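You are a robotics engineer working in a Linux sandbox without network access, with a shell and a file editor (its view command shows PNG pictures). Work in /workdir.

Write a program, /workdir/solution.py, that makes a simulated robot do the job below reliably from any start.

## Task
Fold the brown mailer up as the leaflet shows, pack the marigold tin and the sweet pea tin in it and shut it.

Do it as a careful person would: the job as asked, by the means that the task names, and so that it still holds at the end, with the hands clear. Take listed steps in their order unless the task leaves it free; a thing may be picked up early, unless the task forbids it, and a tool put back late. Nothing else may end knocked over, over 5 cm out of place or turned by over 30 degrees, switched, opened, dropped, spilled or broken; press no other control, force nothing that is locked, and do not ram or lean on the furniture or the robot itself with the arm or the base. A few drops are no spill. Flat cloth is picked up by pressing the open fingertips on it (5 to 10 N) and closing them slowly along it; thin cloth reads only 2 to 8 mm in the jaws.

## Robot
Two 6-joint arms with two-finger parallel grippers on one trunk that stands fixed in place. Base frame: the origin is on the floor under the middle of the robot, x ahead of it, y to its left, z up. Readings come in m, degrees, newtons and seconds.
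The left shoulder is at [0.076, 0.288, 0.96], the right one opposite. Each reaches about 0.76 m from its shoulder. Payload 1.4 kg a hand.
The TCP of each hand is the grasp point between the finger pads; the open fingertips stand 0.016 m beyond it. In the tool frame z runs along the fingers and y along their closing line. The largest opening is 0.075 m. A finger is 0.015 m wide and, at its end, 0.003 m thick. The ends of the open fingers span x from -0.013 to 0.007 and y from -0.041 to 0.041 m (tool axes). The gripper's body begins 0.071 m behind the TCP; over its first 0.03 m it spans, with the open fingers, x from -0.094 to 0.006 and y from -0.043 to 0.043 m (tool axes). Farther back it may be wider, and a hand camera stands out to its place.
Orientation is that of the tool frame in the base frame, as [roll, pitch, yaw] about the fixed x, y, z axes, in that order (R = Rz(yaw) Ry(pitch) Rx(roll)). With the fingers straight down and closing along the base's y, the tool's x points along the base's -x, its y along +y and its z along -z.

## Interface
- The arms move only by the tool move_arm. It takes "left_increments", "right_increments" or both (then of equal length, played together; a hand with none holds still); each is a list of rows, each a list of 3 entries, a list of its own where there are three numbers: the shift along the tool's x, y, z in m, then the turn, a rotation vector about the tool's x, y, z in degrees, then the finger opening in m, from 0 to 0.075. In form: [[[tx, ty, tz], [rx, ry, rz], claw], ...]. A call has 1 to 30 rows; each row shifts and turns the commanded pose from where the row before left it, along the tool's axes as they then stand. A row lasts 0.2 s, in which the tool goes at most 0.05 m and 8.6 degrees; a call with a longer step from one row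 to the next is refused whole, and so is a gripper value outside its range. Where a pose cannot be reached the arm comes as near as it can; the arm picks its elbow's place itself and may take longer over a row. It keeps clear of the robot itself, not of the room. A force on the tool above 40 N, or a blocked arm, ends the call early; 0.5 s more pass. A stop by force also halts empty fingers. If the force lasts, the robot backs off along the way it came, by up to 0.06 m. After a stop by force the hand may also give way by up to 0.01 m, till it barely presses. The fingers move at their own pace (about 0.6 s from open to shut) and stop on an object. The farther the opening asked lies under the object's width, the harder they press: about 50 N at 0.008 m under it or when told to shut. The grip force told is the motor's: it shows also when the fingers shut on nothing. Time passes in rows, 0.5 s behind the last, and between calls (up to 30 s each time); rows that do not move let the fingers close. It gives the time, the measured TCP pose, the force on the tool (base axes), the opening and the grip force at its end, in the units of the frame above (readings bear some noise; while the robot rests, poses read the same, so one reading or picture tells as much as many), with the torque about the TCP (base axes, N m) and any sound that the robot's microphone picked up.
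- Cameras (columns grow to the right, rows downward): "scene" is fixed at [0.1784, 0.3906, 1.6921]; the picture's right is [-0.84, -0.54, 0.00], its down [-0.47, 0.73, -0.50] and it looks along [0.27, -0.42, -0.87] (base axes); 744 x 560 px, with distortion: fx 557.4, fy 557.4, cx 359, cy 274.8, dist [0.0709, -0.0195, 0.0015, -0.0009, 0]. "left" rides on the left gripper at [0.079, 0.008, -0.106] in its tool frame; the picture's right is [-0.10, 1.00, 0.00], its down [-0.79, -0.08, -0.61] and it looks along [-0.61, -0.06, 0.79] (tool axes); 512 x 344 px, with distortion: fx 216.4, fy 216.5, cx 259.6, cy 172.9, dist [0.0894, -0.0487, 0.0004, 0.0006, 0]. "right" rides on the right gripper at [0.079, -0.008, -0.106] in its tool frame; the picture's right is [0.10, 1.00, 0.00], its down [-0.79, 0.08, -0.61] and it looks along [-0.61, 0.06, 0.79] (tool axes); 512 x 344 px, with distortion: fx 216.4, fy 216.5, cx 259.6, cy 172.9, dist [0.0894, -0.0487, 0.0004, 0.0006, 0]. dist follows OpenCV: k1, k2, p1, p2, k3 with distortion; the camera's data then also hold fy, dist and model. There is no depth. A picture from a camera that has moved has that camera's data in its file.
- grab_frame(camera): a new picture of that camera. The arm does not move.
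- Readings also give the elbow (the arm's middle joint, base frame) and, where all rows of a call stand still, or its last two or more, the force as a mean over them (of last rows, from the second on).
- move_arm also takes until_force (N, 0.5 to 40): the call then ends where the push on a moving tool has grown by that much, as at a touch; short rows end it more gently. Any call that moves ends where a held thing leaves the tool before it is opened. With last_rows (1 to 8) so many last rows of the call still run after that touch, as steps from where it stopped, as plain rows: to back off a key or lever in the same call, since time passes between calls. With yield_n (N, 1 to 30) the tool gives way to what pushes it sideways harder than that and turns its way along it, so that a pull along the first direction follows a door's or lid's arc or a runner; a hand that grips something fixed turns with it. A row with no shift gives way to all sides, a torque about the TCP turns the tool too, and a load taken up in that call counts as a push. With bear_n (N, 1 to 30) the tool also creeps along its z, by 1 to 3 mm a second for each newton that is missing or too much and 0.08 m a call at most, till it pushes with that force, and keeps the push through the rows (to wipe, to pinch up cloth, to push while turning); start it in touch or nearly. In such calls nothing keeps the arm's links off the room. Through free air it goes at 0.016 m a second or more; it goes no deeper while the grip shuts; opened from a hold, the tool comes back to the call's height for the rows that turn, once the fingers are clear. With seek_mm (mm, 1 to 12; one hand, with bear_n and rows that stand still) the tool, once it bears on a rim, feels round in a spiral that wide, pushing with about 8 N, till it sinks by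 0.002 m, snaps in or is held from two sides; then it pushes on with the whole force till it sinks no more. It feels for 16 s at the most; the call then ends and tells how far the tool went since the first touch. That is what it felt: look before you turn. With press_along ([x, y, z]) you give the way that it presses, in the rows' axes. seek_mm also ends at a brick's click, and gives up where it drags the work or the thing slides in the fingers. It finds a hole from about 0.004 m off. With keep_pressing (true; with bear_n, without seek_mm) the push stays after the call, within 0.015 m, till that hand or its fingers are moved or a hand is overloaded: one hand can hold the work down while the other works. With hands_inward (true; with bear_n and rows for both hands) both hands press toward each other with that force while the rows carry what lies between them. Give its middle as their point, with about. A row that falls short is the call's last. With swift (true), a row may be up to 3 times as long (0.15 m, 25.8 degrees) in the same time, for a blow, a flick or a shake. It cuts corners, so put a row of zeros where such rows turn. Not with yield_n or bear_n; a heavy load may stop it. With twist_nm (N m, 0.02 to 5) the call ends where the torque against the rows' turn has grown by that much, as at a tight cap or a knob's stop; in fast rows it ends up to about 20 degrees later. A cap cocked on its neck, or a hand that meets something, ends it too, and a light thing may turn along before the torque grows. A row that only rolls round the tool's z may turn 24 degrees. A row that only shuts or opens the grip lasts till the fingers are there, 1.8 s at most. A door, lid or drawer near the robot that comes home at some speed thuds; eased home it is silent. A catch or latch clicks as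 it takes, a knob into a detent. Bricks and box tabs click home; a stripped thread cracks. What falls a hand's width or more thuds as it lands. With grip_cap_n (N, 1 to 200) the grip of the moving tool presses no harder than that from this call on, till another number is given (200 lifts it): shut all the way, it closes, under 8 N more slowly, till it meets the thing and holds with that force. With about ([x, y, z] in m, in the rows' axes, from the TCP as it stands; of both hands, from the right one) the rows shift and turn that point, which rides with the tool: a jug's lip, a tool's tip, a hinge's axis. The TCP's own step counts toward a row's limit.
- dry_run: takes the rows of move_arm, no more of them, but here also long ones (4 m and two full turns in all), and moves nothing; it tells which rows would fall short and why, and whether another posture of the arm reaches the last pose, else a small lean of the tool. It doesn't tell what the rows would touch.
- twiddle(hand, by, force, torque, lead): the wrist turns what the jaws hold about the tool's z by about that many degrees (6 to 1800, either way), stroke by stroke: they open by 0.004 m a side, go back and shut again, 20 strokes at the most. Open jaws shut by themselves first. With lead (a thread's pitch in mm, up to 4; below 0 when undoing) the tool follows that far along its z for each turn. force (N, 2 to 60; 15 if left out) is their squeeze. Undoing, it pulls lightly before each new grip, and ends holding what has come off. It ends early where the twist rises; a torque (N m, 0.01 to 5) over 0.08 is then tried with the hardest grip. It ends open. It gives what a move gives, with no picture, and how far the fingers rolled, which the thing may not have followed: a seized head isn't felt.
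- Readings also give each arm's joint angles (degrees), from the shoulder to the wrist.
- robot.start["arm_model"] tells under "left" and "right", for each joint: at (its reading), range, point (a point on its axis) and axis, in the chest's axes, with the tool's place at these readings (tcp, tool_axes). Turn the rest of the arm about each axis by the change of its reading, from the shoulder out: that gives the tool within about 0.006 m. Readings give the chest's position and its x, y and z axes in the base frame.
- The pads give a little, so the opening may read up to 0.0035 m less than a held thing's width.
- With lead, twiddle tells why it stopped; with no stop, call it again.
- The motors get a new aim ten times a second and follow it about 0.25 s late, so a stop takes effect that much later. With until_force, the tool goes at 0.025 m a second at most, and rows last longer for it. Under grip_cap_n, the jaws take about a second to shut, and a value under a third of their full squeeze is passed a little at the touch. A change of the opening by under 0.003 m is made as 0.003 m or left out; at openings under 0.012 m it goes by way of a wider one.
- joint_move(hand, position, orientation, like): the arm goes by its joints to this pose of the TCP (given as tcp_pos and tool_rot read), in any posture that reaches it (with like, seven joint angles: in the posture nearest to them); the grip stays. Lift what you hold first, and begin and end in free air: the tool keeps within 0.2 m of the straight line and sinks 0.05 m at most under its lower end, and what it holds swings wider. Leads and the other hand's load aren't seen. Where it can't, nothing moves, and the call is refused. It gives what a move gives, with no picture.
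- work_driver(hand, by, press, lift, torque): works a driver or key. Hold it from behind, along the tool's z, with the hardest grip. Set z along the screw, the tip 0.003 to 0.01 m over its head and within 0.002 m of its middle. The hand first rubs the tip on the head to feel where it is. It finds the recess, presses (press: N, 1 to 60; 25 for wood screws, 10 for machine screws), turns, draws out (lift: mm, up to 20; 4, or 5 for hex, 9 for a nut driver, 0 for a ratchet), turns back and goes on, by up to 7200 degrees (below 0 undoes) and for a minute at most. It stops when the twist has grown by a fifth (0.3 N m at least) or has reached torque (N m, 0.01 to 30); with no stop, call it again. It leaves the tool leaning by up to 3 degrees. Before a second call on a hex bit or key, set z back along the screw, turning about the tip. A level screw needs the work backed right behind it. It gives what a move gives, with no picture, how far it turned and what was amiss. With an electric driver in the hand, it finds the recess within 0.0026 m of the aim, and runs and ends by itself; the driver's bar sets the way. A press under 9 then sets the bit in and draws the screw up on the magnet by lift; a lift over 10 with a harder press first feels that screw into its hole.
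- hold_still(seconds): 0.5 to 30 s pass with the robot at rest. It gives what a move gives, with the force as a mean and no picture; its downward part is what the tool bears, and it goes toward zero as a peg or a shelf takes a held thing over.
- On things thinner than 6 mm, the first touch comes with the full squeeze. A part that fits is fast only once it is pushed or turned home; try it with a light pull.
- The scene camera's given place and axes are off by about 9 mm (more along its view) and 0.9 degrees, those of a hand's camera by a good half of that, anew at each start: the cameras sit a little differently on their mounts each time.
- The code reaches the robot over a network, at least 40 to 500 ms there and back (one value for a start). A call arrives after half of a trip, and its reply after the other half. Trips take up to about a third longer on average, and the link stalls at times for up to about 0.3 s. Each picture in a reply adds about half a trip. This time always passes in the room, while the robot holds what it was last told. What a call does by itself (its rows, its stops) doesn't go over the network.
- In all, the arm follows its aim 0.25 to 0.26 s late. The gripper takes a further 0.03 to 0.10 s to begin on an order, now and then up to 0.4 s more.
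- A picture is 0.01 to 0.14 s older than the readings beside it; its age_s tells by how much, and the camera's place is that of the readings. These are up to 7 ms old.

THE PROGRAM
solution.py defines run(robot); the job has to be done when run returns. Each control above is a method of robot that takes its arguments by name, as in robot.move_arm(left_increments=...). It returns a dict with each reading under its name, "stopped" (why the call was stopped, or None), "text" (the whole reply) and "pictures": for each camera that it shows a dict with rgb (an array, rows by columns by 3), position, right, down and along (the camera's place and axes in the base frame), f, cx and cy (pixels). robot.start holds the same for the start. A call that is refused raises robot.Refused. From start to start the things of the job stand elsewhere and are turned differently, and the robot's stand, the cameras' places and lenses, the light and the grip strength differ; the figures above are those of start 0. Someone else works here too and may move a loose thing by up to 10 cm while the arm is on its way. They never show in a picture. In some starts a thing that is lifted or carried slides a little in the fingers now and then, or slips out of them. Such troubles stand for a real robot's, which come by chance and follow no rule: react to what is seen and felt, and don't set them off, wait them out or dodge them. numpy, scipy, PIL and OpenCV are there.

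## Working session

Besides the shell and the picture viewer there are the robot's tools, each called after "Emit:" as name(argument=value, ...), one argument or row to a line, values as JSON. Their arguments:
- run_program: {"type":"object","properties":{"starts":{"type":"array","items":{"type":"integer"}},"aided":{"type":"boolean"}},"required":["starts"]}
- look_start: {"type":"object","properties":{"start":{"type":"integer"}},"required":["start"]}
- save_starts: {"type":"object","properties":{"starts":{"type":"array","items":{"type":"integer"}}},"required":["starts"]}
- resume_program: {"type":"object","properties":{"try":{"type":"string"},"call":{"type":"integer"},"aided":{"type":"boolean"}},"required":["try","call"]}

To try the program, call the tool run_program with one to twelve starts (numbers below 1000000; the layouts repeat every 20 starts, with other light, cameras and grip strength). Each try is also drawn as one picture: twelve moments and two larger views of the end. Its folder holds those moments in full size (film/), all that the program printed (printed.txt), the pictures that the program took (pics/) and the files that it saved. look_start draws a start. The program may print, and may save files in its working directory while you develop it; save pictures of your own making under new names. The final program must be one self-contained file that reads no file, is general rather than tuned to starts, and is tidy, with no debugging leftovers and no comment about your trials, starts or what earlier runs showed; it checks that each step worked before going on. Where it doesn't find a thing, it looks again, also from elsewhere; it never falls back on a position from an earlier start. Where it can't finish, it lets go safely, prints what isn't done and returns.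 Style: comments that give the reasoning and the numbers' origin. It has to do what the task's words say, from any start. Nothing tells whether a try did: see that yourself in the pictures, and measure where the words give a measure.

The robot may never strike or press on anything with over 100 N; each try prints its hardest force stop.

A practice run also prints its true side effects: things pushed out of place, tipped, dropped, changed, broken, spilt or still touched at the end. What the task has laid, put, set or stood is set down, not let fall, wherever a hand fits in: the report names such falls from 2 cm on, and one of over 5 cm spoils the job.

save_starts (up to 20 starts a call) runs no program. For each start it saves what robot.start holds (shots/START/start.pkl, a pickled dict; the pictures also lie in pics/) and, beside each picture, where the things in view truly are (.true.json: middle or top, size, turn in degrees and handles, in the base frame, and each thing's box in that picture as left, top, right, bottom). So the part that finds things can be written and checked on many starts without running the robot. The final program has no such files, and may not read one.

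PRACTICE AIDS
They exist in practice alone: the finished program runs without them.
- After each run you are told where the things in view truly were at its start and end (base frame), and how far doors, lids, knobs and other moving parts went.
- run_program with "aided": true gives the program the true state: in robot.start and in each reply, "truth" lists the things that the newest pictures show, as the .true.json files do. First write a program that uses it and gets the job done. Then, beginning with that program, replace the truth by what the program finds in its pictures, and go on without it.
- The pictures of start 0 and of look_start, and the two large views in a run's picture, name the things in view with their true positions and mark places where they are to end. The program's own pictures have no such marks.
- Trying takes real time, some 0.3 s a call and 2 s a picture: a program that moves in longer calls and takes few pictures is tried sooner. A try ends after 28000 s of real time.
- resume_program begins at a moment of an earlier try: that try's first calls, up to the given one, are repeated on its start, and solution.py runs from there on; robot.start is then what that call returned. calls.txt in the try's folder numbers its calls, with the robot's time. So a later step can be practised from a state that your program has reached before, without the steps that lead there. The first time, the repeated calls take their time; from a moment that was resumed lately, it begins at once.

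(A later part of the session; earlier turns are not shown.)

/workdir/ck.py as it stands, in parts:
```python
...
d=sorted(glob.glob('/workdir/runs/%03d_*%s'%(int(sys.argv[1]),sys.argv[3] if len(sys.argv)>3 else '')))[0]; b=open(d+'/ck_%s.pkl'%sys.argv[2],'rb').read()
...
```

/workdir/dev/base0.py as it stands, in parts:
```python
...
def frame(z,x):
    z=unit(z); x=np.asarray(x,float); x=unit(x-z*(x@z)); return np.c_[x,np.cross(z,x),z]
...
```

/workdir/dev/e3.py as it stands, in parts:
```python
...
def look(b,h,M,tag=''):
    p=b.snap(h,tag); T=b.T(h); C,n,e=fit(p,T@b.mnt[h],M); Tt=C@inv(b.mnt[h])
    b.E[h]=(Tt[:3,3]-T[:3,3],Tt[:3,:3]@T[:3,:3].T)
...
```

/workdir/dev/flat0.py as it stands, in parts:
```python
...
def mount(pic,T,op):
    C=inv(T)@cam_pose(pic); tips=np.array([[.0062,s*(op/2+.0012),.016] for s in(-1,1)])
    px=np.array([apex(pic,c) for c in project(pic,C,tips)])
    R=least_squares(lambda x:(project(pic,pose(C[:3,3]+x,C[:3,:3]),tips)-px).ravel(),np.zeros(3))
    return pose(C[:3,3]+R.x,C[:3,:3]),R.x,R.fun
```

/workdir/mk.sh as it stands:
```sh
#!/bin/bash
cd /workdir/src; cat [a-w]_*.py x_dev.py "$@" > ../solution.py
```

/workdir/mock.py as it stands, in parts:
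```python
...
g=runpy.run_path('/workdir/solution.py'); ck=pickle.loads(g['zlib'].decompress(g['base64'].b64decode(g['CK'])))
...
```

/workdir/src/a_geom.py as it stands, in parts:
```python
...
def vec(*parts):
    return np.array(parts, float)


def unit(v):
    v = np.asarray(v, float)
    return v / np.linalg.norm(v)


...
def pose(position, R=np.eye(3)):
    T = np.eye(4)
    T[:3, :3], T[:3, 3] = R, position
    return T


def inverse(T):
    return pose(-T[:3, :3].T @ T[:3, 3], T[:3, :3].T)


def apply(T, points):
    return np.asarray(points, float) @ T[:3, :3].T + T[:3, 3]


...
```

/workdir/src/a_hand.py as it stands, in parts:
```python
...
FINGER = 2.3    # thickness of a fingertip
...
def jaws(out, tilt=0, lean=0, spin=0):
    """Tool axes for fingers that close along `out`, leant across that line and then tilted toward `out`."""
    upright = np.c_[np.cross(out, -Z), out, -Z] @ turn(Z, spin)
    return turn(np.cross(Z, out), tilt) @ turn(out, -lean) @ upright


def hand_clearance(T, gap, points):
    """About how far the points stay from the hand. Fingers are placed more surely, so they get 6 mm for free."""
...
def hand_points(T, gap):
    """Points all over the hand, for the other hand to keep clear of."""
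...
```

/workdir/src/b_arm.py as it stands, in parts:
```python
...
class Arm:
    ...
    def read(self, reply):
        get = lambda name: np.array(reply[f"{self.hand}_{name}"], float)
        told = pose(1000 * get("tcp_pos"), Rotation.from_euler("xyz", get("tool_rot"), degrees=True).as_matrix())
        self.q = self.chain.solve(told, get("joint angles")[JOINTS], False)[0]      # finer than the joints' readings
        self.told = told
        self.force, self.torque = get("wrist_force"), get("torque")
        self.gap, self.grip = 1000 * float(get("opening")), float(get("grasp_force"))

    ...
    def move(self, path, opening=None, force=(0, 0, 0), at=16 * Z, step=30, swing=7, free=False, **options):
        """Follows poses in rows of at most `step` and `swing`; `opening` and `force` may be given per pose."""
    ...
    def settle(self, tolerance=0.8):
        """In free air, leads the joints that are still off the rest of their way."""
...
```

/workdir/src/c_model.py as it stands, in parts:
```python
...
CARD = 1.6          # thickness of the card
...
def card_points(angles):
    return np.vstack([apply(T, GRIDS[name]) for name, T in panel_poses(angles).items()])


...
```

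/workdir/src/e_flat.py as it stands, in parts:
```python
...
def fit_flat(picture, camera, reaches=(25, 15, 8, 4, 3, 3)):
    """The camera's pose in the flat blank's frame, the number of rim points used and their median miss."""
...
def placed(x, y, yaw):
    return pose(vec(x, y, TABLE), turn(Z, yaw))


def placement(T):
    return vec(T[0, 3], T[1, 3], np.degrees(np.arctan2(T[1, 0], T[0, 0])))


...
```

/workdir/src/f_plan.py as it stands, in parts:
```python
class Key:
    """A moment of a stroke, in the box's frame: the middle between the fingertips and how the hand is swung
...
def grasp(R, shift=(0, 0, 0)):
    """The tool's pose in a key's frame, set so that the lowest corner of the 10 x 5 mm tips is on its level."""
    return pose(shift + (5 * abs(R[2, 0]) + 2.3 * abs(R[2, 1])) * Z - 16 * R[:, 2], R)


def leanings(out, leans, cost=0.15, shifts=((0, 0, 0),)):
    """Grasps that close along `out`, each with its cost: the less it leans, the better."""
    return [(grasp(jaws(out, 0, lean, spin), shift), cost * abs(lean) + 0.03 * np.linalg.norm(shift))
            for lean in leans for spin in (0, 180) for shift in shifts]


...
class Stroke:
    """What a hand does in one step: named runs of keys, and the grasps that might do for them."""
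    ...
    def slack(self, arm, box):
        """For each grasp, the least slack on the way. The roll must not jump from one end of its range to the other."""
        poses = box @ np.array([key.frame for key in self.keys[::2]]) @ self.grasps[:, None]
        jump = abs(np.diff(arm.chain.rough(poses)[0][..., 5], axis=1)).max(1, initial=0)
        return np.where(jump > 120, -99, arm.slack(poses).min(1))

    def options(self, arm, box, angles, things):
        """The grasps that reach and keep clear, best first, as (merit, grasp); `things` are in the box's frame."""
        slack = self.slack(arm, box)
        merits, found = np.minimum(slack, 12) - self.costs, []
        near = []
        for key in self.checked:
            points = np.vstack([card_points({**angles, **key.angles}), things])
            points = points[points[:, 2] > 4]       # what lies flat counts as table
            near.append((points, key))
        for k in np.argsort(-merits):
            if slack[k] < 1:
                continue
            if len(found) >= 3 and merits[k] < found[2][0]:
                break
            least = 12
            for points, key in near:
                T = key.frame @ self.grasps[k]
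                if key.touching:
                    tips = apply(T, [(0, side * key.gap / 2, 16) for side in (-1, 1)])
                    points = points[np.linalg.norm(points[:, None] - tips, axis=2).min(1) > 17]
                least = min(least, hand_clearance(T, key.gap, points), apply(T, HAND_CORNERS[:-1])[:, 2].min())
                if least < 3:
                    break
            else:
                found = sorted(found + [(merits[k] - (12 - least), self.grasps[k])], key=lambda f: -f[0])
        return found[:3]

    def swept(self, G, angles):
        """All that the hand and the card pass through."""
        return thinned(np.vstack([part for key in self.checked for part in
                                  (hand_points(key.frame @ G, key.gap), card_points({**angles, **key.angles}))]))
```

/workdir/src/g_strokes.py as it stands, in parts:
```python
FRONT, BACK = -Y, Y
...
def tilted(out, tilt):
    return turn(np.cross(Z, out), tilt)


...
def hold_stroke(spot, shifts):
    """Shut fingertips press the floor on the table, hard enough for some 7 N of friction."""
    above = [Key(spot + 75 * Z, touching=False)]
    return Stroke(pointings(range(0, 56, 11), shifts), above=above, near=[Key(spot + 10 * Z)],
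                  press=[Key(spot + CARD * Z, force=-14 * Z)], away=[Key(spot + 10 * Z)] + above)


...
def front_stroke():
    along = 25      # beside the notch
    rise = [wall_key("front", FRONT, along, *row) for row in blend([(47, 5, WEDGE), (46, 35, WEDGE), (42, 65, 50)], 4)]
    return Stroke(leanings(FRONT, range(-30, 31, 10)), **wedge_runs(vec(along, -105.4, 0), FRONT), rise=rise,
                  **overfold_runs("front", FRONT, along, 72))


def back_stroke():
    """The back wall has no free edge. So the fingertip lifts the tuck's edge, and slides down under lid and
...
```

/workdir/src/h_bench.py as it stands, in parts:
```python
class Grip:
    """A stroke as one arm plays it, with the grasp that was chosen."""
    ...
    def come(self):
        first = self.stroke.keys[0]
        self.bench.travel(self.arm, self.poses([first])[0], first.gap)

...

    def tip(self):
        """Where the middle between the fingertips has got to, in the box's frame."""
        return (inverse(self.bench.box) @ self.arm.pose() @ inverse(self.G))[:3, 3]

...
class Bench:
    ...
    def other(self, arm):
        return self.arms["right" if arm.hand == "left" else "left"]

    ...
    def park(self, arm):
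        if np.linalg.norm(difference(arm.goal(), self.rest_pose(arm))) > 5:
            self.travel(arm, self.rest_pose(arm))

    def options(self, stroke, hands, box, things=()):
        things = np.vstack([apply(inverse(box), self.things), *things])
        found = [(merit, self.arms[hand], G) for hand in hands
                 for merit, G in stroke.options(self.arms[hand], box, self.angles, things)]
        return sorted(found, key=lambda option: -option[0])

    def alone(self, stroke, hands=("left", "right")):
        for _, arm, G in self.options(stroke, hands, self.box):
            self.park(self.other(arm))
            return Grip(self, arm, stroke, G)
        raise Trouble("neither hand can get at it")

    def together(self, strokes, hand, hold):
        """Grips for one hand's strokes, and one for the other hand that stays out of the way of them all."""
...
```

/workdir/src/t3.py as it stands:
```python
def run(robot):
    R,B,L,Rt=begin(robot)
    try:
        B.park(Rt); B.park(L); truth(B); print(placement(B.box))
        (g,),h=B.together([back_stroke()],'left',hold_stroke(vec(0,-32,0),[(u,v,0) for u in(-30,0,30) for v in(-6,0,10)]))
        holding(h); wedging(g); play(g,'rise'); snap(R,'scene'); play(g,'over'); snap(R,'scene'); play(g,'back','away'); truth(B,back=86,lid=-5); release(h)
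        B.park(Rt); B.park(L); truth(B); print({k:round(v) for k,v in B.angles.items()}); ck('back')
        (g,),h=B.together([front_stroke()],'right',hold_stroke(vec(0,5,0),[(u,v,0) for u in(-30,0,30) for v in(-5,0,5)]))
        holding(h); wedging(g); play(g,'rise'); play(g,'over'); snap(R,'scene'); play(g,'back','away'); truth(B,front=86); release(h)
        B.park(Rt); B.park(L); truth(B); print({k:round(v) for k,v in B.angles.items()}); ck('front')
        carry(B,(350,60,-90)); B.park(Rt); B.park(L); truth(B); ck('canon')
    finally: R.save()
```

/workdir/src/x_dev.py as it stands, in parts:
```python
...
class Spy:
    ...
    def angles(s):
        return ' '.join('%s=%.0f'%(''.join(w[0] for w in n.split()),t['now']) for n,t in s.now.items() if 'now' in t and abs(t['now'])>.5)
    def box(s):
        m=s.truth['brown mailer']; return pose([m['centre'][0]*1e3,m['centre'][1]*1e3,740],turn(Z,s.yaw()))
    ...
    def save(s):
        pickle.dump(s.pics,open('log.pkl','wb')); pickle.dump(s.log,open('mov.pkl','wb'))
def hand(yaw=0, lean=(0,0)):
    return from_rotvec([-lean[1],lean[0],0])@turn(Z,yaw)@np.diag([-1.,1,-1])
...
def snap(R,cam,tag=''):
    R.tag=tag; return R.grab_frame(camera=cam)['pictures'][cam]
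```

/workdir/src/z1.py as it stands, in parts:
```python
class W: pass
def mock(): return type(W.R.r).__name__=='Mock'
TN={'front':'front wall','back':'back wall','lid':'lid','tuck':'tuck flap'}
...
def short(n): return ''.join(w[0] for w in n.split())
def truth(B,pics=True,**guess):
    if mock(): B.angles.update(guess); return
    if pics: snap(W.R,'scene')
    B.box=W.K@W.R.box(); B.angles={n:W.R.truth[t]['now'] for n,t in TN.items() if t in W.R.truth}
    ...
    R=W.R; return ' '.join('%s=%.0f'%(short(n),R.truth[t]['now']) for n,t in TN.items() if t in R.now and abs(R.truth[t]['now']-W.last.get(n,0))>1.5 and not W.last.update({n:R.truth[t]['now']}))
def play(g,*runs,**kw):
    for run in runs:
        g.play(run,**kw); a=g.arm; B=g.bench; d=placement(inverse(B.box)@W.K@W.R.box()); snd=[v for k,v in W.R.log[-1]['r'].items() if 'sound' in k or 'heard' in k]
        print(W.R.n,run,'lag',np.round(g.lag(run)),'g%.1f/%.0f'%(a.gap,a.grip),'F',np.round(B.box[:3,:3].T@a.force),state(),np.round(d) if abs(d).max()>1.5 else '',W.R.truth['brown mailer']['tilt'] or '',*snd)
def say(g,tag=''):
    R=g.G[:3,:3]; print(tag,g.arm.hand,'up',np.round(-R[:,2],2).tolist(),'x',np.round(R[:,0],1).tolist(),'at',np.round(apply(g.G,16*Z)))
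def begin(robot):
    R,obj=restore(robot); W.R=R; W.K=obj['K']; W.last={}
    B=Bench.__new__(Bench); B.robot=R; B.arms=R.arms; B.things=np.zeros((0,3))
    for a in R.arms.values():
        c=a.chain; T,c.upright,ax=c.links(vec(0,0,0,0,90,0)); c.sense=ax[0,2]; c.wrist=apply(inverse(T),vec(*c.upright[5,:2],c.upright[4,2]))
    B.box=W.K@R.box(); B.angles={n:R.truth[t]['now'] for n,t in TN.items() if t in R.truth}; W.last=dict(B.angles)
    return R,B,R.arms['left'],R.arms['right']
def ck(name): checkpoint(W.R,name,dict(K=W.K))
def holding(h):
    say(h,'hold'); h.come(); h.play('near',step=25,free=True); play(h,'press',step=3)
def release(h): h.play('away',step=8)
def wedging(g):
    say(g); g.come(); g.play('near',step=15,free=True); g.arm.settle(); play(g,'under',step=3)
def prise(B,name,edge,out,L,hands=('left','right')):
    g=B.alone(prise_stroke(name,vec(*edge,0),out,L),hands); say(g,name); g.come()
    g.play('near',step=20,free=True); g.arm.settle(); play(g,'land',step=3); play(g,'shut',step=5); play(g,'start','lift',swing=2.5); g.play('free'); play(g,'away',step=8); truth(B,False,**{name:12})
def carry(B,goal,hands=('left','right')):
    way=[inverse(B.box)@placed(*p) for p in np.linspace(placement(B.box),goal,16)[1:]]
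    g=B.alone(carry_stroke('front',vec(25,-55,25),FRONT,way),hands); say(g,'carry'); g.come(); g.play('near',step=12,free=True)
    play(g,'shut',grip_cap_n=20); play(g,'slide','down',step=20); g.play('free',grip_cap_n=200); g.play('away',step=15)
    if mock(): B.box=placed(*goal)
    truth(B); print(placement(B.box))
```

```bash
cd /workdir; cat > /tmp/q.py <<'E'
exec(open('/workdir/src/zpre2.txt').read())
st=back_stroke(); print(placement(B.box),{k:round(v) for k,v in B.angles.items() if abs(v)>1})
f=B.options(st,['left'],B.box)
for m,a,G in f[:1]:
    print(round(m),np.round(-G[:3,2],2),np.round(G[:3,0],1))
    sw=st.swept(G,B.angles)
    h=hold_stroke(vec(0,-32,0),[(u,v,0) for u in(0,) for v in(-6,)])
    h.costs*=0
    why(h,Rt,things=sw,n=6)
    G2=grasp(jaws(FRONT,55),(0,-6,0))
    for key in st.checked:
        print([round(hand_clearance(k.frame@G2,0,p)) for k in h.keys[:3] for p in (card_points(key.angles),hand_points(key.frame@G,0))],{k:round(v) for k,v in key.angles.items()})
E
python3 /tmp/q.py
```

```text
[351.9 114.  -10.3] {'front': 6, 'tuck': 11, 'right wing': 13}
4 [-0.3 -0.   0.9] [-0.9  0.  -0.3]
up [-0.21, -0.79, 0.57] x [-1.0, 0.3, -0.0] slack 30 at press0 [ 40.  48. 130. -51.  70.  76.] [(-5, 'away1'), (-5, 'away1'), (-5, 'away1')]
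up [-0.0, -0.82, 0.57] x [-1.0, 0.0, -0.0] slack 43 at press0 [ 36.  50. 121. -36.  56.  62.] [(-5, 'away1'), (-5, 'away1'), (-5, 'away1')]
up [-0.0, -0.82, 0.57] x [1.0, -0.0, -0.0] slack 6 at away1 [  48.   29.  137.  -37.   64. -110.] [(-5, 'away1'), (-5, 'away1'), (-5, 'away1')]
up [-0.41, -0.71, 0.57] x [-0.9, 0.5, -0.0] slack 23 at press0 [ 47.  48. 135. -58.  87.  88.] [(-6, 'away1'), (-6, 'away1'), (-6, 'away1')]
up [-0.21, -0.79, 0.57] x [1.0, -0.3, 0.0] slack 20 at away1 [ 55.  29. 139. -42.  82. -96.] [(-6, 'away1'), (-6, 'away1'), (-6, 'away1')]
up [-0.18, -0.67, 0.72] x [-1.0, 0.3, -0.0] slack 37 at away1 [ 42.  29. 123. -14.  74.  73.] [(-6, 'away1'), (-6, 'away1'), (-6, 'away1')]
[37, 37, 14, 37, 7, 37] {}
[37, 37, 14, 37, 7, 37] {}
[37, 37, 14, 37, 7, 37] {}
[37, 37, 14, 37, 7, 37] {'back': 66, 'lid': 8, 'tuck': 12}
[37, 37, 14, 37, 7, 37] {'back': 54, 'lid': 16, 'tuck': 12}
[37, 37, 14, 37, 7, 37] {'back': 42, 'lid': 21, 'tuck': 12}
[37, 37, 14, 37, 7, 37] {'back': 28, 'lid': 22, 'tuck': 12}
[37, 37, 14, 37, 7, 37] {'back': 21, 'lid': 19, 'tuck': 13}
[37, 37, 14, 37, 7, 37] {'back': 16, 'lid': 15, 'tuck': 15}
[37, 37, 14, 37, 7, 37] {'back': 6, 'lid': 6, 'tuck': 13}
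[-5, 37, 14, 37, 7, 37] {'back': 154, 'lid': -22, 'tuck': -14}
[6, 37, 14, 37, 7, 37] {'back': 132, 'lid': 0, 'tuck': 8}
[37, 37, 14, 37, 7, 37] {'back': 109, 'lid': 6, 'tuck': 11}
[37, 37, 14, 37, 7, 37] {'back': 87, 'lid': 6, 'tuck': 11}
[37, 37, 14, 37, 7, 37] {'back': 86, 'lid': 6, 'tuck': 11}
[37, 37, 14, 37, 7, 37] {'back': 95, 'lid': 6, 'tuck': 11}
[8, 37, 14, 37, 7, 37] {'back': 125, 'lid': 6, 'tuck': 11}
[37, 37, 14, 37, 7, 37] {'back': 86, 'lid': 6, 'tuck': 11}
[37, 37, 14, 37, 7, 37] {}
```

```bash
cd /workdir; python3 - <<'E'
p='src/f_plan.py'; s=open(p).read()
s=s.replace('''    def options(self, arm, box, angles, things):
        """The grasps that reach and keep clear, best first, as (merit, grasp); `things` are in the box's frame."""''','''    def options(self, arm, box, angles, things, busy=()):
        """The grasps that reach and keep clear, best first, as (merit, grasp). `things` are points in the box's
        frame, and so is `busy`: what the other hand's work sweeps while this one is down."""''')
s=s.replace("points = np.vstack([card_points({**angles, **key.angles}), things])","points = np.vstack([card_points({**angles, **key.angles}), things, *(busy if key.touching else ())])")
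open(p,'w').write(s)
p='src/h_bench.py'; s=open(p).read()
s=s.replace('''    def options(self, stroke, hands, box, things=()):
        things = np.vstack([apply(inverse(box), self.things), *things])''','''    def options(self, stroke, hands, box, busy=()):
        things = apply(inverse(box), self.things)''').replace("self.angles, things)]","self.angles, things, busy)]")
open(p,'w').write(s)
E
./mk.sh y_ck.py z1.py t3.py; time python3 mock.py | tail -3
```

```text
mock ok ['[351.9 114.  -10.3]', 'hold right up [-0.0, -0.82, 0.57] x [-1.0, 0.0, -0.0] at [-0. -0.  2.]', ' left up [-0.34, -0.0, 0.94] x [-0.9, 0.0, -0.3] at [-1.  0.  4.]', "{'front': 6, 'back': 86, 'lid': -5, 'tuck': 11, 'left outer': 0, 'left top': 0, 'left inner': 0, 'left wing': 1, 'left front ear': 0, 'left back ear': 0, 'right outer': 0, 'right top': 0, 'right inner': 1, 'right wing': 13, 'right front ear': 0, 'right back ear': 0}", 'CK back 168', 'hold left up [-0.0, -0.0, 1.0] x [-1.0, -0.0, 0.0] at [-30.   0.   2.]', ' right up [-0.0, -0.0, 1.0] x [-1.0, -0.0, 0.0] at [0. 0. 0.]', "{'front': 86, 'back': 86, 'lid': -5, 'tuck': 11, 'left outer': 0, 'left top': 0, 'left inner': 0, 'left wing': 1, 'left front ear': 0, 'left back ear': 0, 'right outer': 0, 'right top': 0, 'right inner': 1, 'right wing': 13, 'right front ear': 0, 'right back ear': 0}", 'CK front 182', 'carry left up [-0.0, -0.0, 1.0] x [-1.0, -0.0, 0.0] at [0. 0. 2.]', '[350.  60. -90.]', 'CK canon 190']
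real	0m8.848s
user	0m9.021s
sys	0m0.032s
```

Emit:
resume_program(
  try="034_start17",
  call=150,
  aided=true,
)

```text
start 17: the program ran to its end; ended at 404 s after 55 calls; force stops 0; side effects: none; picture: runs/038_start17/film.png
truly, at the start (base frame, m): brown mailer middle [0.356, 0.076, 0.741], turned -77.0 degrees; marigold tin middle [0.4, -0.254, 0.764], turned -82.0 degrees; brown mailer inside top [0.36, 0.076, 0.742], turned -77.0 degrees; sweet pea tin middle [0.49, -0.235, 0.764], turned -74.0 degrees; brown mailer front wall middle [0.279, 0.058, 0.741], turned to 0.0 degrees (shut 90.0, open 0.0); brown mailer left front ear middle [0.256, 0.162, 0.741], turned to -0.0 degrees (shut 90.0, open 0.0); brown mailer left outer wall middle [0.331, 0.185, 0.741], turned to -0.0 degrees (shut 90.0, open 0.0); brown mailer left wall top middle [0.324, 0.212, 0.741], turned to 0.0 degrees (shut 90.0, open 0.0); brown mailer back wall middle [0.434, 0.094, 0.741], turned to -0.0 degrees (shut 90.0, open 0.0); brown mailer left back ear middle [0.408, 0.197, 0.741], turned to 0.0 degrees (shut 90.0, open 0.0); brown mailer right front ear middle [0.304, -0.046, 0.741], turned to -0.0 degrees (shut 90.0, open 0.0); brown mailer right outer wall middle [0.381, -0.034, 0.741], turned to -0.0 degrees (shut 90.0, open 0.0); brown mailer left inner wall middle [0.318, 0.239, 0.741], turned to 0.0 degrees (shut 90.0, open 0.0); seed tin board middle [0.445, -0.244, 0.745], turned -78.0 degrees; brown mailer right wall top middle [0.388, -0.061, 0.741], turned to 0.0 degrees (shut 90.0, open 0.0); brown mailer right back ear middle [0.456, -0.011, 0.741], turned to 0.0 degrees (shut 90.0, open 0.0)
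truly, at the end (base frame, m): brown mailer middle [0.345, 0.075, 0.741], turned -88.0 degrees; marigold tin middle [0.4, -0.254, 0.764], turned -82.0 degrees; brown mailer inside top [0.349, 0.075, 0.742], turned -88.0 degrees; sweet pea tin middle [0.49, -0.235, 0.764], turned -74.0 degrees; brown mailer left inner wall middle [0.339, 0.243, 0.741], turned to -0.0 degrees (shut 90.0, open 0.0); seed tin board middle [0.445, -0.244, 0.745], turned -78.0 degrees; brown mailer left wall top middle [0.34, 0.215, 0.741], turned to -0.0 degrees (shut 90.0, open 0.0); brown mailer left front ear middle [0.282, 0.179, 0.765], turned to -1.2 degrees (shut 90.0, open 0.0); brown mailer left lid wing middle [0.433, 0.175, 0.84], turned to 0.7 degrees (shut 90.0, open 0.0); brown mailer left outer wall middle [0.341, 0.187, 0.741], turned to 0.3 degrees (shut 90.0, open 0.0); brown mailer left back ear middle [0.406, 0.184, 0.763], turned to -5.8 degrees (shut 90.0, open 0.0); brown mailer right inner wall middle [0.352, -0.093, 0.741], turned to 0.6 degrees (shut 90.0, open 0.0); brown mailer tuck flap middle [0.459, 0.08, 0.91], turned to 12.6 degrees (shut 90.0, open 0.0); brown mailer right wall top middle [0.351, -0.065, 0.741], turned to -0.2 degrees (shut 90.0, open 0.0); brown mailer lid middle [0.437, 0.079, 0.838], turned to -0.1 degrees (shut 90.0, open 0.0); brown mailer front wall middle [0.286, 0.073, 0.766], turned to 77.1 degrees (shut 90.0, open 0.0)
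truly, parts that move: brown mailer front wall turns from 90 (shut) to 0 (open) degrees: 0 at the start, 0 to 144 on the way, 77.1 at the end; brown mailer left front ear turns from 90 (shut) to 0 (open) degrees: -0 at the start, -12.1 to -0 on the way, -1.2 at the end; brown mailer left outer wall turns from 90 (shut) to 0 (open) degrees: -0 at the start, -0 to 0.4 on the way, 0.3 at the end; brown mailer left wall top turns from 90 (shut) to 0 (open) degrees: 0 at the start, 0 to 0 on the way, -0 at the end; brown mailer back wall turns from 90 (shut) to 0 (open) degrees: -0 at the start, -0 to 146.4 on the way, 68.8 at the end; brown mailer left back ear turns from 90 (shut) to 0 (open) degrees: 0 at the start, -16.8 to 0.3 on the way, -5.8 at the end; brown mailer right front ear turns from 90 (shut) to 0 (open) degrees: -0 at the start, -12.1 to 0.3 on the way, -1.2 at the end; brown mailer right outer wall turns from 90 (shut) to 0 (open) degrees: -0 at the start, -0 to 0.1 on the way, 0.1 at the end
[351.9 114.  -10.3]
hold right up [-0.0, -0.82, 0.57] x [-1.0, 0.0, -0.0] at [-0. -0.  2.]
156 press lag [8. 6. 6.] g0.0/37 F [-1. -2. 16.]   
 left up [-0.34, -0.0, 0.94] x [-0.9, 0.0, -0.3] at [-1.  0.  4.]
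163 under lag [-7. -7. -2.] g0.0/41 F [1. 8. 0.]   
165 rise lag [-5.  6. -9.] g0.0/41 F [-3.  2.  6.] b=75 t=13  
167 over lag [-5.  5. -5.] g0.0/41 F [-1.  5.  8.] b=146 lbe=-15 rbe=-15  
169 back lag [3. 1. 2.] g0.0/41 F [-1. -3.  2.] b=73 lbe=-6 rbe=-6  
170 away lag [ 1. -0. -0.] g0.0/40 F [ 0. -1. -2.]   
{'front': 6, 'back': 73, 'lid': 0, 'tuck': 13, 'left outer': 0, 'left top': 0, 'left inner': 0, 'left wing': 1, 'left front ear': 0, 'left back ear': -6, 'right outer': 0, 'right top': 0, 'right inner': 1, 'right wing': 13, 'right front ear': 0, 'right back ear': -6}
CK back 175
hold left up [-0.0, -0.0, 1.0] x [-1.0, 0.0, 0.0] at [0. 0. 2.]
178 press lag [1. 2. 1.] g0.0/40 F [-3.  2. 16.]   
 right up [-0.0, -0.0, 1.0] x [-1.0, -0.0, 0.0] at [0. 0. 0.]
185 under lag [-0.  4.  1.] g0.0/37 F [-1. -4.  2.]   
186 rise lag [1. 3. 3.] g0.0/38 F [-1. -5. -2.] f=56  
187 over lag [-0.  3. -1.] g0.0/37 F [-2. -6.  8.] f=144 lfe=-11 rfe=-11  
189 back lag [ 1. -1.  2.] g0.0/38 F [ 3.  2. -3.] f=77 lfe=-1 rfe=-1  
190 away lag [ 0. -0.  1.] g0.0/37 F [-0.  1. -2.]   
{'front': 77, 'back': 73, 'lid': 0, 'tuck': 13, 'left outer': 0, 'left top': 0, 'left inner': 0, 'left wing': 1, 'left front ear': -1, 'left back ear': -6, 'right outer': 0, 'right top': 0, 'right inner': 1, 'right wing': 13, 'right front ear': -1, 'right back ear': -6}
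CK front 195
carry left up [-0.0, -0.0, 1.0] x [-1.0, -0.0, 0.0] at [0. 0. 2.]
198 shut lag [ 3. -0.  3.] g1.4/23 F [-1. -0.  1.] f=90 b=69 [-1. -2. -1.] 
199 slide lag [ 2. -1. -1.] g1.4/22 F [ 3. -2. -1.] f=86 [  5. -53. -79.] 4
200 down lag [ 3. -3.  1.] g1.4/22 F [-3.  4.  2.] f=89 [  5. -52. -80.] 1
[346.8  62.2 -90. ]
CK canon 205
```

View /workdir/runs/038_start17/film.png

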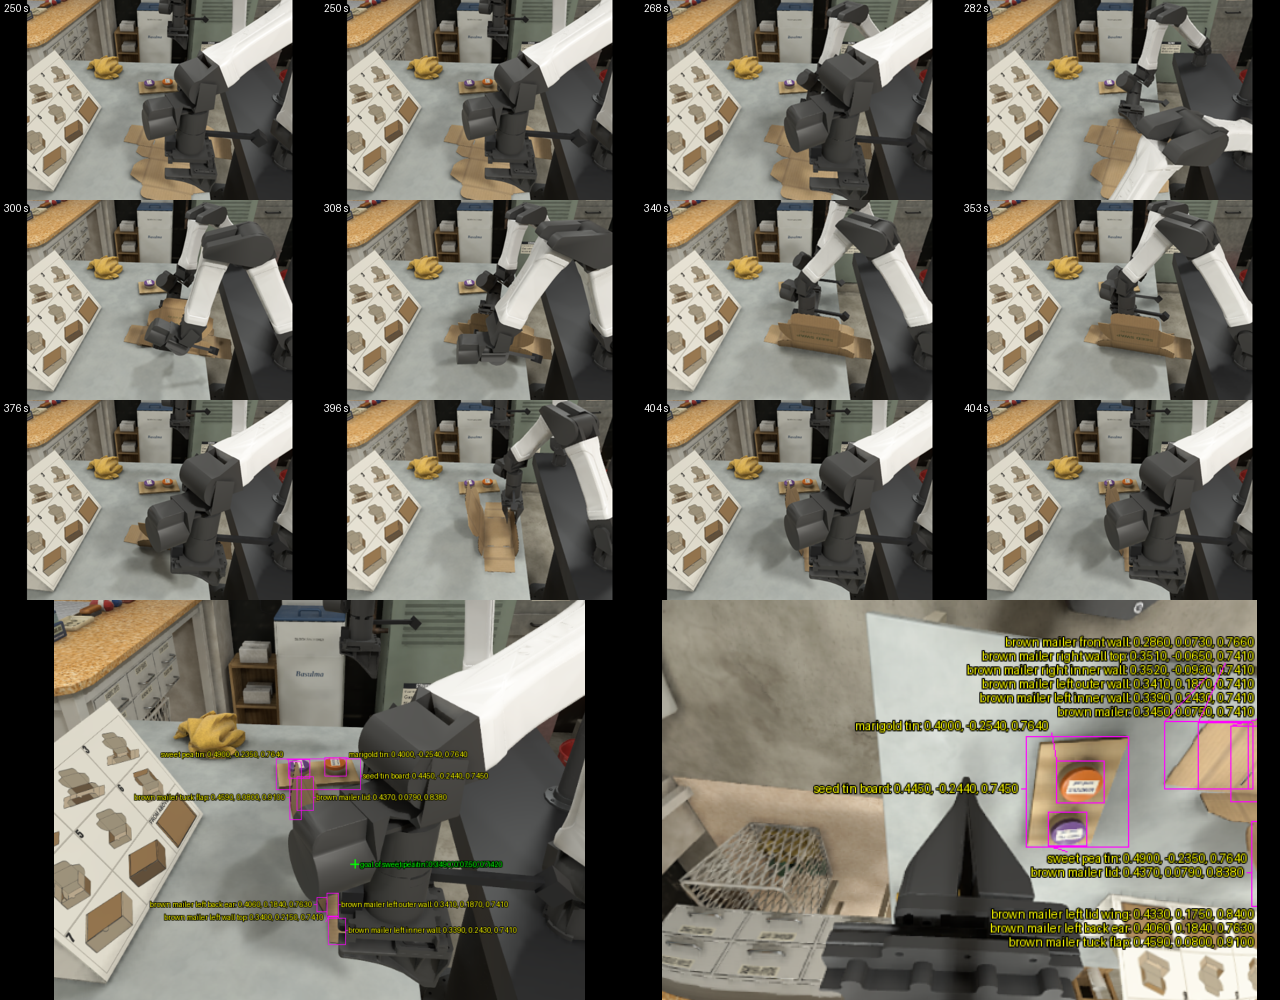

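```bash
ls /workdir/runs/038_start17 /workdir/runs/038_start17/film
```

```text
/workdir/runs/038_start17:
calls.txt
ck_back.pkl
ck_canon.pkl
ck_front.pkl
film
film.png
log.pkl
mov.pkl
pics
printed.txt
solution.py

/workdir/runs/038_start17/film:
00_250s.png
01_250s.png
02_268s.png
03_282s.png
04_300s.png
05_308s.png
06_340s.png
07_353s.png
08_376s.png
09_396s.png
10_404s.png
11_404s.png
```

```bash
cd /workdir; python3 - <<'E'
p='src/g_strokes.py'; s=open(p).read()
s+='''def drag_stroke(spot, way):
    """Open fingertips press a narrow panel and draw the flat blank along `way`, its poses in its present frame."""
    press, end = -8 * Z, way[-1]
    places = [apply(T, spot + CARD * Z) for T in way]
    pulls = [3 * unit(b - a + 1e-6) for a, b in zip([spot] + places, places)]
    return Stroke(leanings(Y, range(-30, 31, 10)), above=[Key(spot + 50 * Z, gap=70, touching=False)],
                  near=[Key(spot + 10 * Z, gap=70)], press=[Key(spot + CARD * Z, gap=70, force=press)],
                  slide=[Key(p, T[:3, :3], 70, press + pull) for p, T, pull in zip(places, way, pulls)],
                  away=[Key(places[-1] + h * Z, end[:3, :3], 70) for h in (0, 10, 50)])


'''
open(p,'w').write(s)
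p='src/h_bench.py'; s=open(p).read()
s=s.replace('''    def tip(self):''','''    def insist(self, run, way=None, tolerance=1.0, most=14):
        """Aims past a run's last key by what the soft arm lags, if need be only along one way."""
        key, more = self.stroke.runs[run][-1], np.zeros(3)
        for _ in range(4):
            lag = self.lag(run) if way is None else max(self.lag(run) @ way, 0) * way
            if np.linalg.norm(lag) < tolerance or np.linalg.norm(more) > most - 1:
                break
            more = (more + lag) * min(1, most / np.linalg.norm(more + lag))
            self.arm.move(self.bench.box @ pose(more) @ key.frame @ self.G, key.gap,
                          self.bench.box[:3, :3] @ key.force, step=4)

    def tip(self):''')
open(p,'w').write(s)
p='src/z1.py'; s=open(p).read()
s=s.replace("def play(g,*runs,**kw):\n    for run in runs:\n        g.play(run,**kw); a=g.arm;","def play(g,*runs,**kw):\n    for run in runs: g.play(run,**kw); tell(g,run)\ndef tell(g,run):\n    if 1:\n        a=g.arm;")
s=s.replace("W.K=obj['K'];","W.K=obj['K'] if isinstance(obj,dict) else obj@inverse(R.box());")
s=s.replace("g.play('near',step=20,free=True); g.arm.settle(); play(g,'land',step=3)","look(B,g.arm); g.play('near',step=20,free=True); g.arm.settle(); play(g,'land',step=3)")
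s+='''def look(B,a):
    if mock(): return
    pic=snap(W.R,a.hand); C,n,e=fit_flat(pic,inverse(B.box)@a.pose()@a.mount,(20,12,6,3,3)); M=placed(*placement(a.pose()@a.mount@inverse(C)))
    print('look',n,round(e,2),placement(inverse(B.box)@M)); B.box=M
def drag(B,goal):
    for k in range(3):
        now=placement(B.box); d=np.array(goal)-now
        if np.hypot(*d[:2])<15 and abs(d[2])<5: break
        way=[inverse(B.box)@placed(*p) for p in np.linspace(now,goal,int(max(np.hypot(*d[:2])/12,abs(d[2])/4))+2)[1:]]
        opts=sorted([(o,st) for st in (drag_stroke(vec(s*112,0,0),way) for s in(-1,1)) for o in B.options(st,('left','right'),B.box)],key=lambda o:-o[0][0])
        (m,a,G),st=opts[0]; B.park(B.other(a)); g=Grip(B,a,st,G); say(g,'drag %.0f %s'%(m,st.keys[0].frame[0,3])); g.come(); g.play('near',step=20,free=True); g.play('press',step=3); play(g,'slide',step=14); g.play('away',step=6)
        if mock(): B.box=placed(*goal)
        truth(B); print(placement(B.box))
def over(g):
    play(g,'over'); k=g.stroke.runs['over'][-1]; g.insist('over',unit(k.force)); tell(g,'over')
def angs(B): print({short(k):round(v) for k,v in B.angles.items() if abs(v)>1.5})
def rest(B,name): B.park(B.arms['right']); B.park(B.arms['left']); truth(B); angs(B); ck(name)
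'''
open(p,'w').write(s)
E
python3 ck.py 18 cal
cat > src/t3.py <<'E'
def run(robot):
    R,B,L,Rt=begin(robot)
    try:
        B.park(Rt); B.park(L); truth(B)
        prise(B,'right inner',(193,0),X,50.3); prise(B,'left inner',(-193,0),-X,50.3)
        drag(B,(350,105,-5))
        prise(B,'front',(25,-105.4),FRONT,51.9); prise(B,'tuck',(0,257),BACK,47.2); rest(B,'set')
        (g,),h=B.together([back_stroke()],'left',hold_stroke(vec(0,-32,0),[(u,v,0) for u in(-30,0,30) for v in(-6,0,10)]))
        holding(h); wedging(g); play(g,'rise'); over(g); play(g,'back'); g.play('away'); truth(B,back=86,lid=-5); release(h)
        (g,),h=B.together([front_stroke()],'right',hold_stroke(vec(0,5,0),[(u,v,0) for u in(-30,0,30) for v in(-5,0,5)]))
        B.park(Rt); holding(h); wedging(g); play(g,'rise'); over(g); play(g,'back'); g.play('away'); truth(B,front=86); release(h)
        carry(B,(350,130,-90)); rest(B,'canon')
    finally: R.save()
E
./mk.sh y_ck.py z1.py t3.py; time python3 mock.py | tail -3 | cut -c1-1500
```

```text
/workdir/runs/018_start17 46
mock ok ['right inner right up [-0.0, -0.0, 1.0] x [0.0, -1.0, 0.0] at [0. 0. 0.]', 'left inner left up [-0.0, -0.0, 1.0] x [0.0, -1.0, 0.0] at [0. 0. 2.]', 'drag 10 -112.0 left up [0.17, -0.0, 0.98] x [-1.0, 0.0, 0.2] at [0. 0. 3.]', '[350. 105.  -5.]', 'front left up [-0.0, -0.0, 1.0] x [-1.0, -0.0, 0.0] at [0. 0. 2.]', 'tuck left up [-0.0, -0.0, 1.0] x [-1.0, 0.0, 0.0] at [0. 0. 2.]', "{'f': 12, 't': 12, 'li': 12, 'ri': 12}", 'CK set 87', 'hold right up [-0.0, -0.82, 0.57] x [-1.0, 0.0, -0.0] at [-0. -0.  2.]', ' left up [-0.34, -0.0, 0.94] x [-0.9, 0.0, -0.3] at [-1.  0.  4.]', 'hold left up [-0.0, -0.0, 1.0] x [-1.0, 0.0, 0.0] at [0. 0. 2.]', ' right up [-0.0, -0.0, 1.0] x [-1.0, -0.0, 0.0] at [0. 0. 0.]', 'carry left up [-0.0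, -0.0, 1.0] x [-1.0, -0.0, 0.0] at [0. 0. 2.]', '[350. 130. -90.]', "{'f': 86, 'b': 86, 'l': -5, 't': 12, 'li': 12, 'ri': 12}", 'CK canon 120']
real	0m13.721s
user	0m12.860s
sys	0m0.271s
```

Emit:
resume_program(
  try="018_start17",
  call=46,
  aided=true,
)

```text
start 17: the program ran to its end; ended at 337 s after 107 calls; force stops 0; side effects: none; picture: runs/039_start17/film.png
truly, at the start (base frame, m): brown mailer middle [0.356, 0.076, 0.741], turned -77.0 degrees; marigold tin middle [0.4, -0.254, 0.764], turned -82.0 degrees; brown mailer inside top [0.36, 0.076, 0.742], turned -77.0 degrees; sweet pea tin middle [0.49, -0.235, 0.764], turned -74.0 degrees; brown mailer front wall middle [0.279, 0.058, 0.741], turned to 0.0 degrees (shut 90.0, open 0.0); brown mailer left front ear middle [0.256, 0.162, 0.741], turned to -0.0 degrees (shut 90.0, open 0.0); brown mailer left outer wall middle [0.331, 0.185, 0.741], turned to -0.0 degrees (shut 90.0, open 0.0); brown mailer left wall top middle [0.324, 0.212, 0.741], turned to 0.0 degrees (shut 90.0, open 0.0); brown mailer back wall middle [0.434, 0.094, 0.741], turned to -0.0 degrees (shut 90.0, open 0.0); brown mailer left back ear middle [0.408, 0.197, 0.741], turned to 0.0 degrees (shut 90.0, open 0.0); brown mailer right front ear middle [0.304, -0.046, 0.741], turned to -0.0 degrees (shut 90.0, open 0.0); brown mailer right outer wall middle [0.381, -0.034, 0.741], turned to -0.0 degrees (shut 90.0, open 0.0); brown mailer left inner wall middle [0.318, 0.239, 0.741], turned to 0.0 degrees (shut 90.0, open 0.0); seed tin board middle [0.445, -0.244, 0.745], turned -78.0 degrees; brown mailer right wall top middle [0.388, -0.061, 0.741], turned to 0.0 degrees (shut 90.0,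 open 0.0); brown mailer right back ear middle [0.456, -0.011, 0.741], turned to 0.0 degrees (shut 90.0, open 0.0)
truly, at the end (base frame, m): brown mailer middle [0.351, 0.113, 0.741], turned -6.0 degrees; marigold tin middle [0.4, -0.254, 0.764], turned -82.0 degrees; brown mailer inside top [0.351, 0.117, 0.742], turned -6.0 degrees; sweet pea tin middle [0.49, -0.235, 0.764], turned -74.0 degrees; brown mailer tuck flap middle [0.362, 0.213, 0.914], turned to 11.2 degrees (shut 90.0, open 0.0); brown mailer left lid wing middle [0.264, 0.207, 0.843], turned to 0.0 degrees (shut 90.0, open 0.0); brown mailer lid middle [0.36, 0.196, 0.841], turned to -0.1 degrees (shut 90.0, open 0.0); seed tin board middle [0.445, -0.244, 0.745], turned -78.0 degrees; brown mailer left back ear middle [0.253, 0.189, 0.763], turned to -9.9 degrees (shut 90.0, open 0.0); brown mailer right lid wing middle [0.456, 0.185, 0.843], turned to 0.2 degrees (shut 90.0, open 0.0); brown mailer back wall middle [0.358, 0.173, 0.766], turned to 73.3 degrees (shut 90.0, open 0.0); brown mailer left outer wall middle [0.24, 0.125, 0.741], turned to 0.0 degrees (shut 90.0, open 0.0); brown mailer right back ear middle [0.464, 0.165, 0.763], turned to -9.9 degrees (shut 90.0, open 0.0); brown mailer left inner wall middle [0.184, 0.132, 0.743], turned to 4.2 degrees (shut 90.0, open 0.0); brown mailer right outer wall middle [0.462, 0.1, 0.741], turned to 0.0 degrees (shut 90.0, open 0.0)
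truly, parts that move: brown mailer front wall turns from 90 (shut) to 0 (open) degrees: 0 at the start, 0 to 7.8 on the way, 0.1 at the end; brown mailer left front ear turns from 90 (shut) to 0 (open) degrees: -0 at the start, -0 to 0.1 on the way, 0.1 at the end; brown mailer left outer wall turns from 90 (shut) to 0 (open) degrees: -0 at the start, -0.1 to 0.1 on the way, 0 at the end; brown mailer left wall top turns from 90 (shut) to 0 (open) degrees: 0 at the start, -0.3 to 0.3 on the way, 0 at the end; brown mailer back wall turns from 90 (shut) to 0 (open) degrees: -0 at the start, -0 to 148 on the way, 73.3 at the end; brown mailer left back ear turns from 90 (shut) to 0 (open) degrees: 0 at the start, -19.5 to 0 on the way, -9.9 at the end; brown mailer right front ear turns from 90 (shut) to 0 (open) degrees: -0 at the start, -0 to 0.2 on the way, 0.1 at the end; brown mailer right outer wall turns from 90 (shut) to 0 (open) degrees: -0 at the start, -0.2 to 0.1 on the way, 0 at the end
0.] 
71 lift lag [-8. -0.  1.] g47.5/0 F [-5. -1.  9.] li=4 [ 8.  1. -0.] 
73 away lag [2. 1. 1.] g65.8/0 F [ 3.  4. -2.]  [ 7.  1. -0.] 
drag 10 -112.0 left up [0.17, -0.0, 0.98] x [-1.0, 0.0, 0.2] at [0. 0. 3.]
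77 slide lag [-5. -8.  1.] g70.1/1 F [-1.  4.  5.]  [-41.   2.  70.] 
[353.3 100.   -9.2]
front left up [-0.0, -0.0, 1.0] x [-1.0, -0.0, 0.0] at [0. 0. 2.]
look 141 0.27 [ 1.3 -4.5  1.6]
87 land lag [ 1. -3.  0.] g66.7/0 F [ 1. -2. 17.]  [-1.  5. -2.] 
88 shut lag [ 2. -5.  0.] g49.9/1 F [-4.  3. 15.]  [-1.  6. -1.] 
89 start lag [-0. -7.  1.] g49.9/2 F [ 0. -3. 10.] f=8 [-1.  6. -1.] 
90 lift lag [-1. -7.  2.] g49.0/0 F [ 1. -2. 11.] f=0 [-0.  6. -1.] 
92 away lag [-1. -1. -2.] g67.4/0 F [ 1.  1. -0.]  [-0.  7. -1.] 
tuck left up [-0.0, -0.0, 1.0] x [-1.0, 0.0, 0.0] at [0. 0. 2.]
look 148 0.48 [-0.8  2.6 -0.2]
100 land lag [1. 1. 1.] g63.4/0 F [-3. -0. 15.]  [ 1. -3.  0.] 
101 shut lag [0. 2. 1.] g46.8/9 F [-2. -1. 14.]  [ 1. -4.  0.] 
102 start lag [-0.  4.  1.] g46.6/8 F [-1.  4.  8.] t=9 [ 1. -4.  0.] 
103 lift lag [-1.  5.  1.] g45.6/2 F [-3.  3. 12.] t=33 [ 1. -5.  0.] 
105 away lag [-1.  1. -2.] g62.9/0 F [-3. -1. -1.] t=11 [ 1. -5.  0.] 
{'t': 11, 'li': 4, 'ri': 7}
CK set 107
hold right up [-0.0, -0.82, 0.57] x [-1.0, 0.0, -0.0] at [-0. -0.  2.]
110 press lag [5. 5. 6.] g0.0/38 F [ 1.  1. 14.]   
 left up [-0.34, -0.0, 0.94] x [-0.9, 0.0, -0.3] at [-1.  0.  4.]
117 under lag [-3. -2. -2.] g0.0/40 F [1. 6. 2.]   
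119 rise lag [  5.  11. -10.] g0.0/41 F [-3.  2.  7.] b=81 t=13  
120 over lag [ 7.  2. -1.] g0.0/40 F [-2.  8. 10.] b=148 l=-4 lbe=-20 rbe=-20  
120 over lag [ 7.  2. -1.] g0.0/40 F [-2.  8. 10.]   
121 back lag [3. 3. 3.] g0.0/41 F [-1. -1.  2.] b=75 l=-0 t=11 lbe=-10 rbe=-10  
hold left up [-0.0, -0.0, 1.0] x [-1.0, 0.0, 0.0] at [0. 0. 2.]
129 press lag [5. 2. 1.] g0.0/42 F [ 0. -1. 18.]   
 right up [-0.0, -0.0, 1.0] x [-1.0, -0.0, 0.0] at [0. 0. 0.]
136 under lag [ 1.  1. -1.] g0.0/38 F [-2. -3.  3.]   
137 rise lag [-0. -5. -4.] g0.0/37 F [-1. -1. -2.]   
138 over lag [ 5.  8. 17.] g0.0/38 F [-1. -4.  3.]   
138 over lag [ 5.  8. 17.] g0.0/38 F [-1. -4.  3.]   
139 back lag [2. 0. 3.] g0.0/38 F [ 2.  3. -2.]   
carry left up [-0.0, -0.0, 1.0] x [-1.0, -0.0, 0.0] at [0. 0. 2.]
146 shut lag [1. 2. 1.] g25.0/0 F [-0. -0.  0.]   
147 slide lag [-1.  1.  1.] g0.0/31 F [ 3. -2. -1.]   
148 down lag [ 2. -1.  1.] g0.0/31 F [-2.  1.  1.]   
[354.3  99.9  -8.6]
{'b': 73, 't': 11, 'li': 4, 'lbe': -10, 'ri': 7, 'rbe': -10}
CK canon 153
```

```bash
cd /workdir; head -16 runs/039_start17/printed.txt
```

```text
right inner right up [-0.0, -0.0, 1.0] x [0.0, -1.0, 0.0] at [0. 0. 0.]
look 212 0.25 [ 0.3 -2.4  0.4]
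57 land lag [-2.  4.  3.] g66.0/0 F [ 0.  2. 13.]  [-0.  2. -0.] 
58 shut lag [0. 2. 2.] g49.4/6 F [-1.  3. 10.]  [-2.  3. -1.] 
59 start lag [4. 3. 3.] g49.2/5 F [ 3. -2. 10.] ri=8 [-2.  3. -1.] 
60 lift lag [5. 4. 2.] g49.0/3 F [ 5. -4. 10.] rt=6 ri=26 [-2.  3. -1.] 
62 away lag [-1. -2. -3.] g66.5/0 F [-3.  5. -0.] rt=0 ri=7 [-3.  3. -0.] 
left inner left up [-0.0, -0.0, 1.0] x [0.0, -1.0, 0.0] at [0. 0. 2.]
look 200 0.26 [-0.3 -0.6 -0.3]
68 land lag [1. 0. 1.] g65.8/0 F [-2.  1. 13.]   
69 shut lag [-1. -1.  2.] g49.9/10 F [ 2.  2. 11.]  [3. 1. 0.] 
70 start lag [-7. -1.  2.] g48.5/2 F [-5. -3.  8.] li=8 [ 8.  1. -0.] 
71 lift lag [-8. -0.  1.] g47.5/0 F [-5. -1.  9.] li=4 [ 8.  1. -0.] 
73 away lag [2. 1. 1.] g65.8/0 F [ 3.  4. -2.]  [ 7.  1. -0.] 
drag 10 -112.0 left up [0.17, -0.0, 0.98] x [-1.0, 0.0, 0.2] at [0. 0. 3.]
77 slide lag [-5. -8.  1.] g70.1/1 F [-1.  4.  5.]  [-41.   2.  70.] 
```

```bash
cd /workdir; cat > src/z2.py <<'E'
def prise_var(name, edge, out, length, plan, F=14, b0=.7, Fin=0, Fr=.7):
    press=F*-Z; bias=tilted(out,b0)
    def key(gap, reach, swing, height=CARD, **more):
        pivot = edge + (reach - gap - FINGER) * out + height * Z
        return Key(pivot + swing @ out * (gap / 2 + FINGER), swing, gap, **more)
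    shut=length+plan[0][1]; wide=length+16; push=Fr*press-Fin*out
    rolls=[key(length+g,0,tilted(out,-a),force=push,angles={name:a}) for a,g in plan[1:]]
    n=int((wide-shut)/3.2)
    top=plan[-1][0]
    return Stroke(leanings(out, range(-30, 31, 6), 0.3), above=[key(wide, 6, bias, 45, touching=False)], near=[key(wide, 6, bias, 10)], land=[key(wide, 6, bias, force=press)],
        start=[key(gap, max(0, 6 - wide + gap), bias, force=press) for gap in np.linspace(wide, shut, n+1)[1:]]+[k for k in rolls if k.angles[name]<=16], lift=[k for k in rolls if k.angles[name]>16],
        free=[key(wide, 18, tilted(out, -top), force=0.3 * press, angles={name: 12})], away=[key(wide, 18, tilted(out, -t), h, angles={name: 12}) for t, h in ((top, 12), (15, 50))])
def trial(B,name,edge,out,L,plan,**kw):
    try: g=B.alone(prise_var(name,vec(*edge,0),out,L,plan,**kw))
    except Trouble: print(name,'unreachable'); return
    g.come(); a=g.arm
    if not mock():
        pic=snap(W.R,a.hand); C,n,e=fit_flat(pic,inverse(B.box)@a.pose()@a.mount,(20,12,6,3,3)); B.box=placed(*placement(a.pose()@a.mount@inverse(C)))
    g.play('near',step=20,free=True); a.settle(); g.play('land',step=3); M0=W.R.box(); o=[]
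    def note(r): o.append('(lag%.0f g%.1f/%.0f %.0f box%.0f)'%(g.lag(r)@out,a.gap-L,a.grip,W.R.truth[TN[name]]['now'],(inverse(M0)@W.R.box())[:3,3]@out))
    note('land')
    for r in('start','lift'): g.play(r,step=5,swing=2.5); note(r)
    g.play('free'); g.play('away',step=8); B.angles[name]=12
    print(short(name),a.hand[0],'lean%.0f'%np.degrees(np.arcsin(abs(g.G[:3,2]@np.cross(out,Z)))),*o,'rest %.0f'%W.R.truth[TN[name]]['now'])
EDGES=[('right inner',(193,0),X,50.3),('right wing',(122.5,171),X,44.5),('right back ear',(133,74),X,49.6),('right front ear',(133,-74),X,49.6),('left inner',(-193,0),-X,50.3),('left wing',(-122.5,171),-X,44.5),('left back ear',(-133,74),-X,49.6),('left front ear',(-133,-74),-X,49.6),('front',(25,-105.4),FRONT,51.9),('tuck',(0,257),BACK,47.2)]
V1=[(0,2),(4,2),(8,2),(12,-1.2),(16,-1.2),(20,-1.2),(24,-4.4),(28,-4.4),(32,-4.4),(36,-4.4)]
V2=[(0,5.2),(4,5.2),(7,2),(10,2),(13,-1.2),(16,-1.2),(20,-1.2),(24,-1.2),(28,-1.2),(32,-1.2),(36,-1.2)]
E
cat > src/t3.py <<'E'
def run(robot):
    R,B,L,Rt=begin(robot)
    try:
        B.park(Rt); B.park(L); truth(B)
        for e in EDGES: trial(B,*e,V1)
    finally: R.save()
E
./mk.sh y_ck.py z1.py z2.py t3.py; time python3 mock.py | tail -3 | cut -c1-1500
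```

```text
f l lean6 (lag-14 g16.0/0 0 box0) (lag6 g-1.2/0 0 box0) (lag18 g-4.4/0 0 box0) rest 0

[('run', 'for e in EDGES: trial(B,*e,V1)'), ('trial', "for r in('start','lift'): g.play(r,step=5,swing=2.5); note(r)")] Trouble('the left arm cannot reach its place')
real	0m1.998s
user	0m1.948s
sys	0m0.102s
```

```bash
cd /workdir; sed -i 's/for key in self.keys\[::2\]\]) @/for key in self.keys]) @/' src/f_plan.py; ./mk.sh y_ck.py z1.py z2.py t3.py; time python3 mock.py | tail -3 | cut -c1-300
```

```text
f l lean6 (lag-14 g16.0/0 0 box0) (lag6 g-1.2/0 0 box0) (lag18 g-4.4/0 0 box0) rest 0

[('run', 'for e in EDGES: trial(B,*e,V1)'), ('trial', "for r in('start','lift'): g.play(r,step=5,swing=2.5); note(r)")] Trouble('the left arm cannot reach its place')
real	0m1.962s
user	0m2.055s
sys	0m0.107s
```

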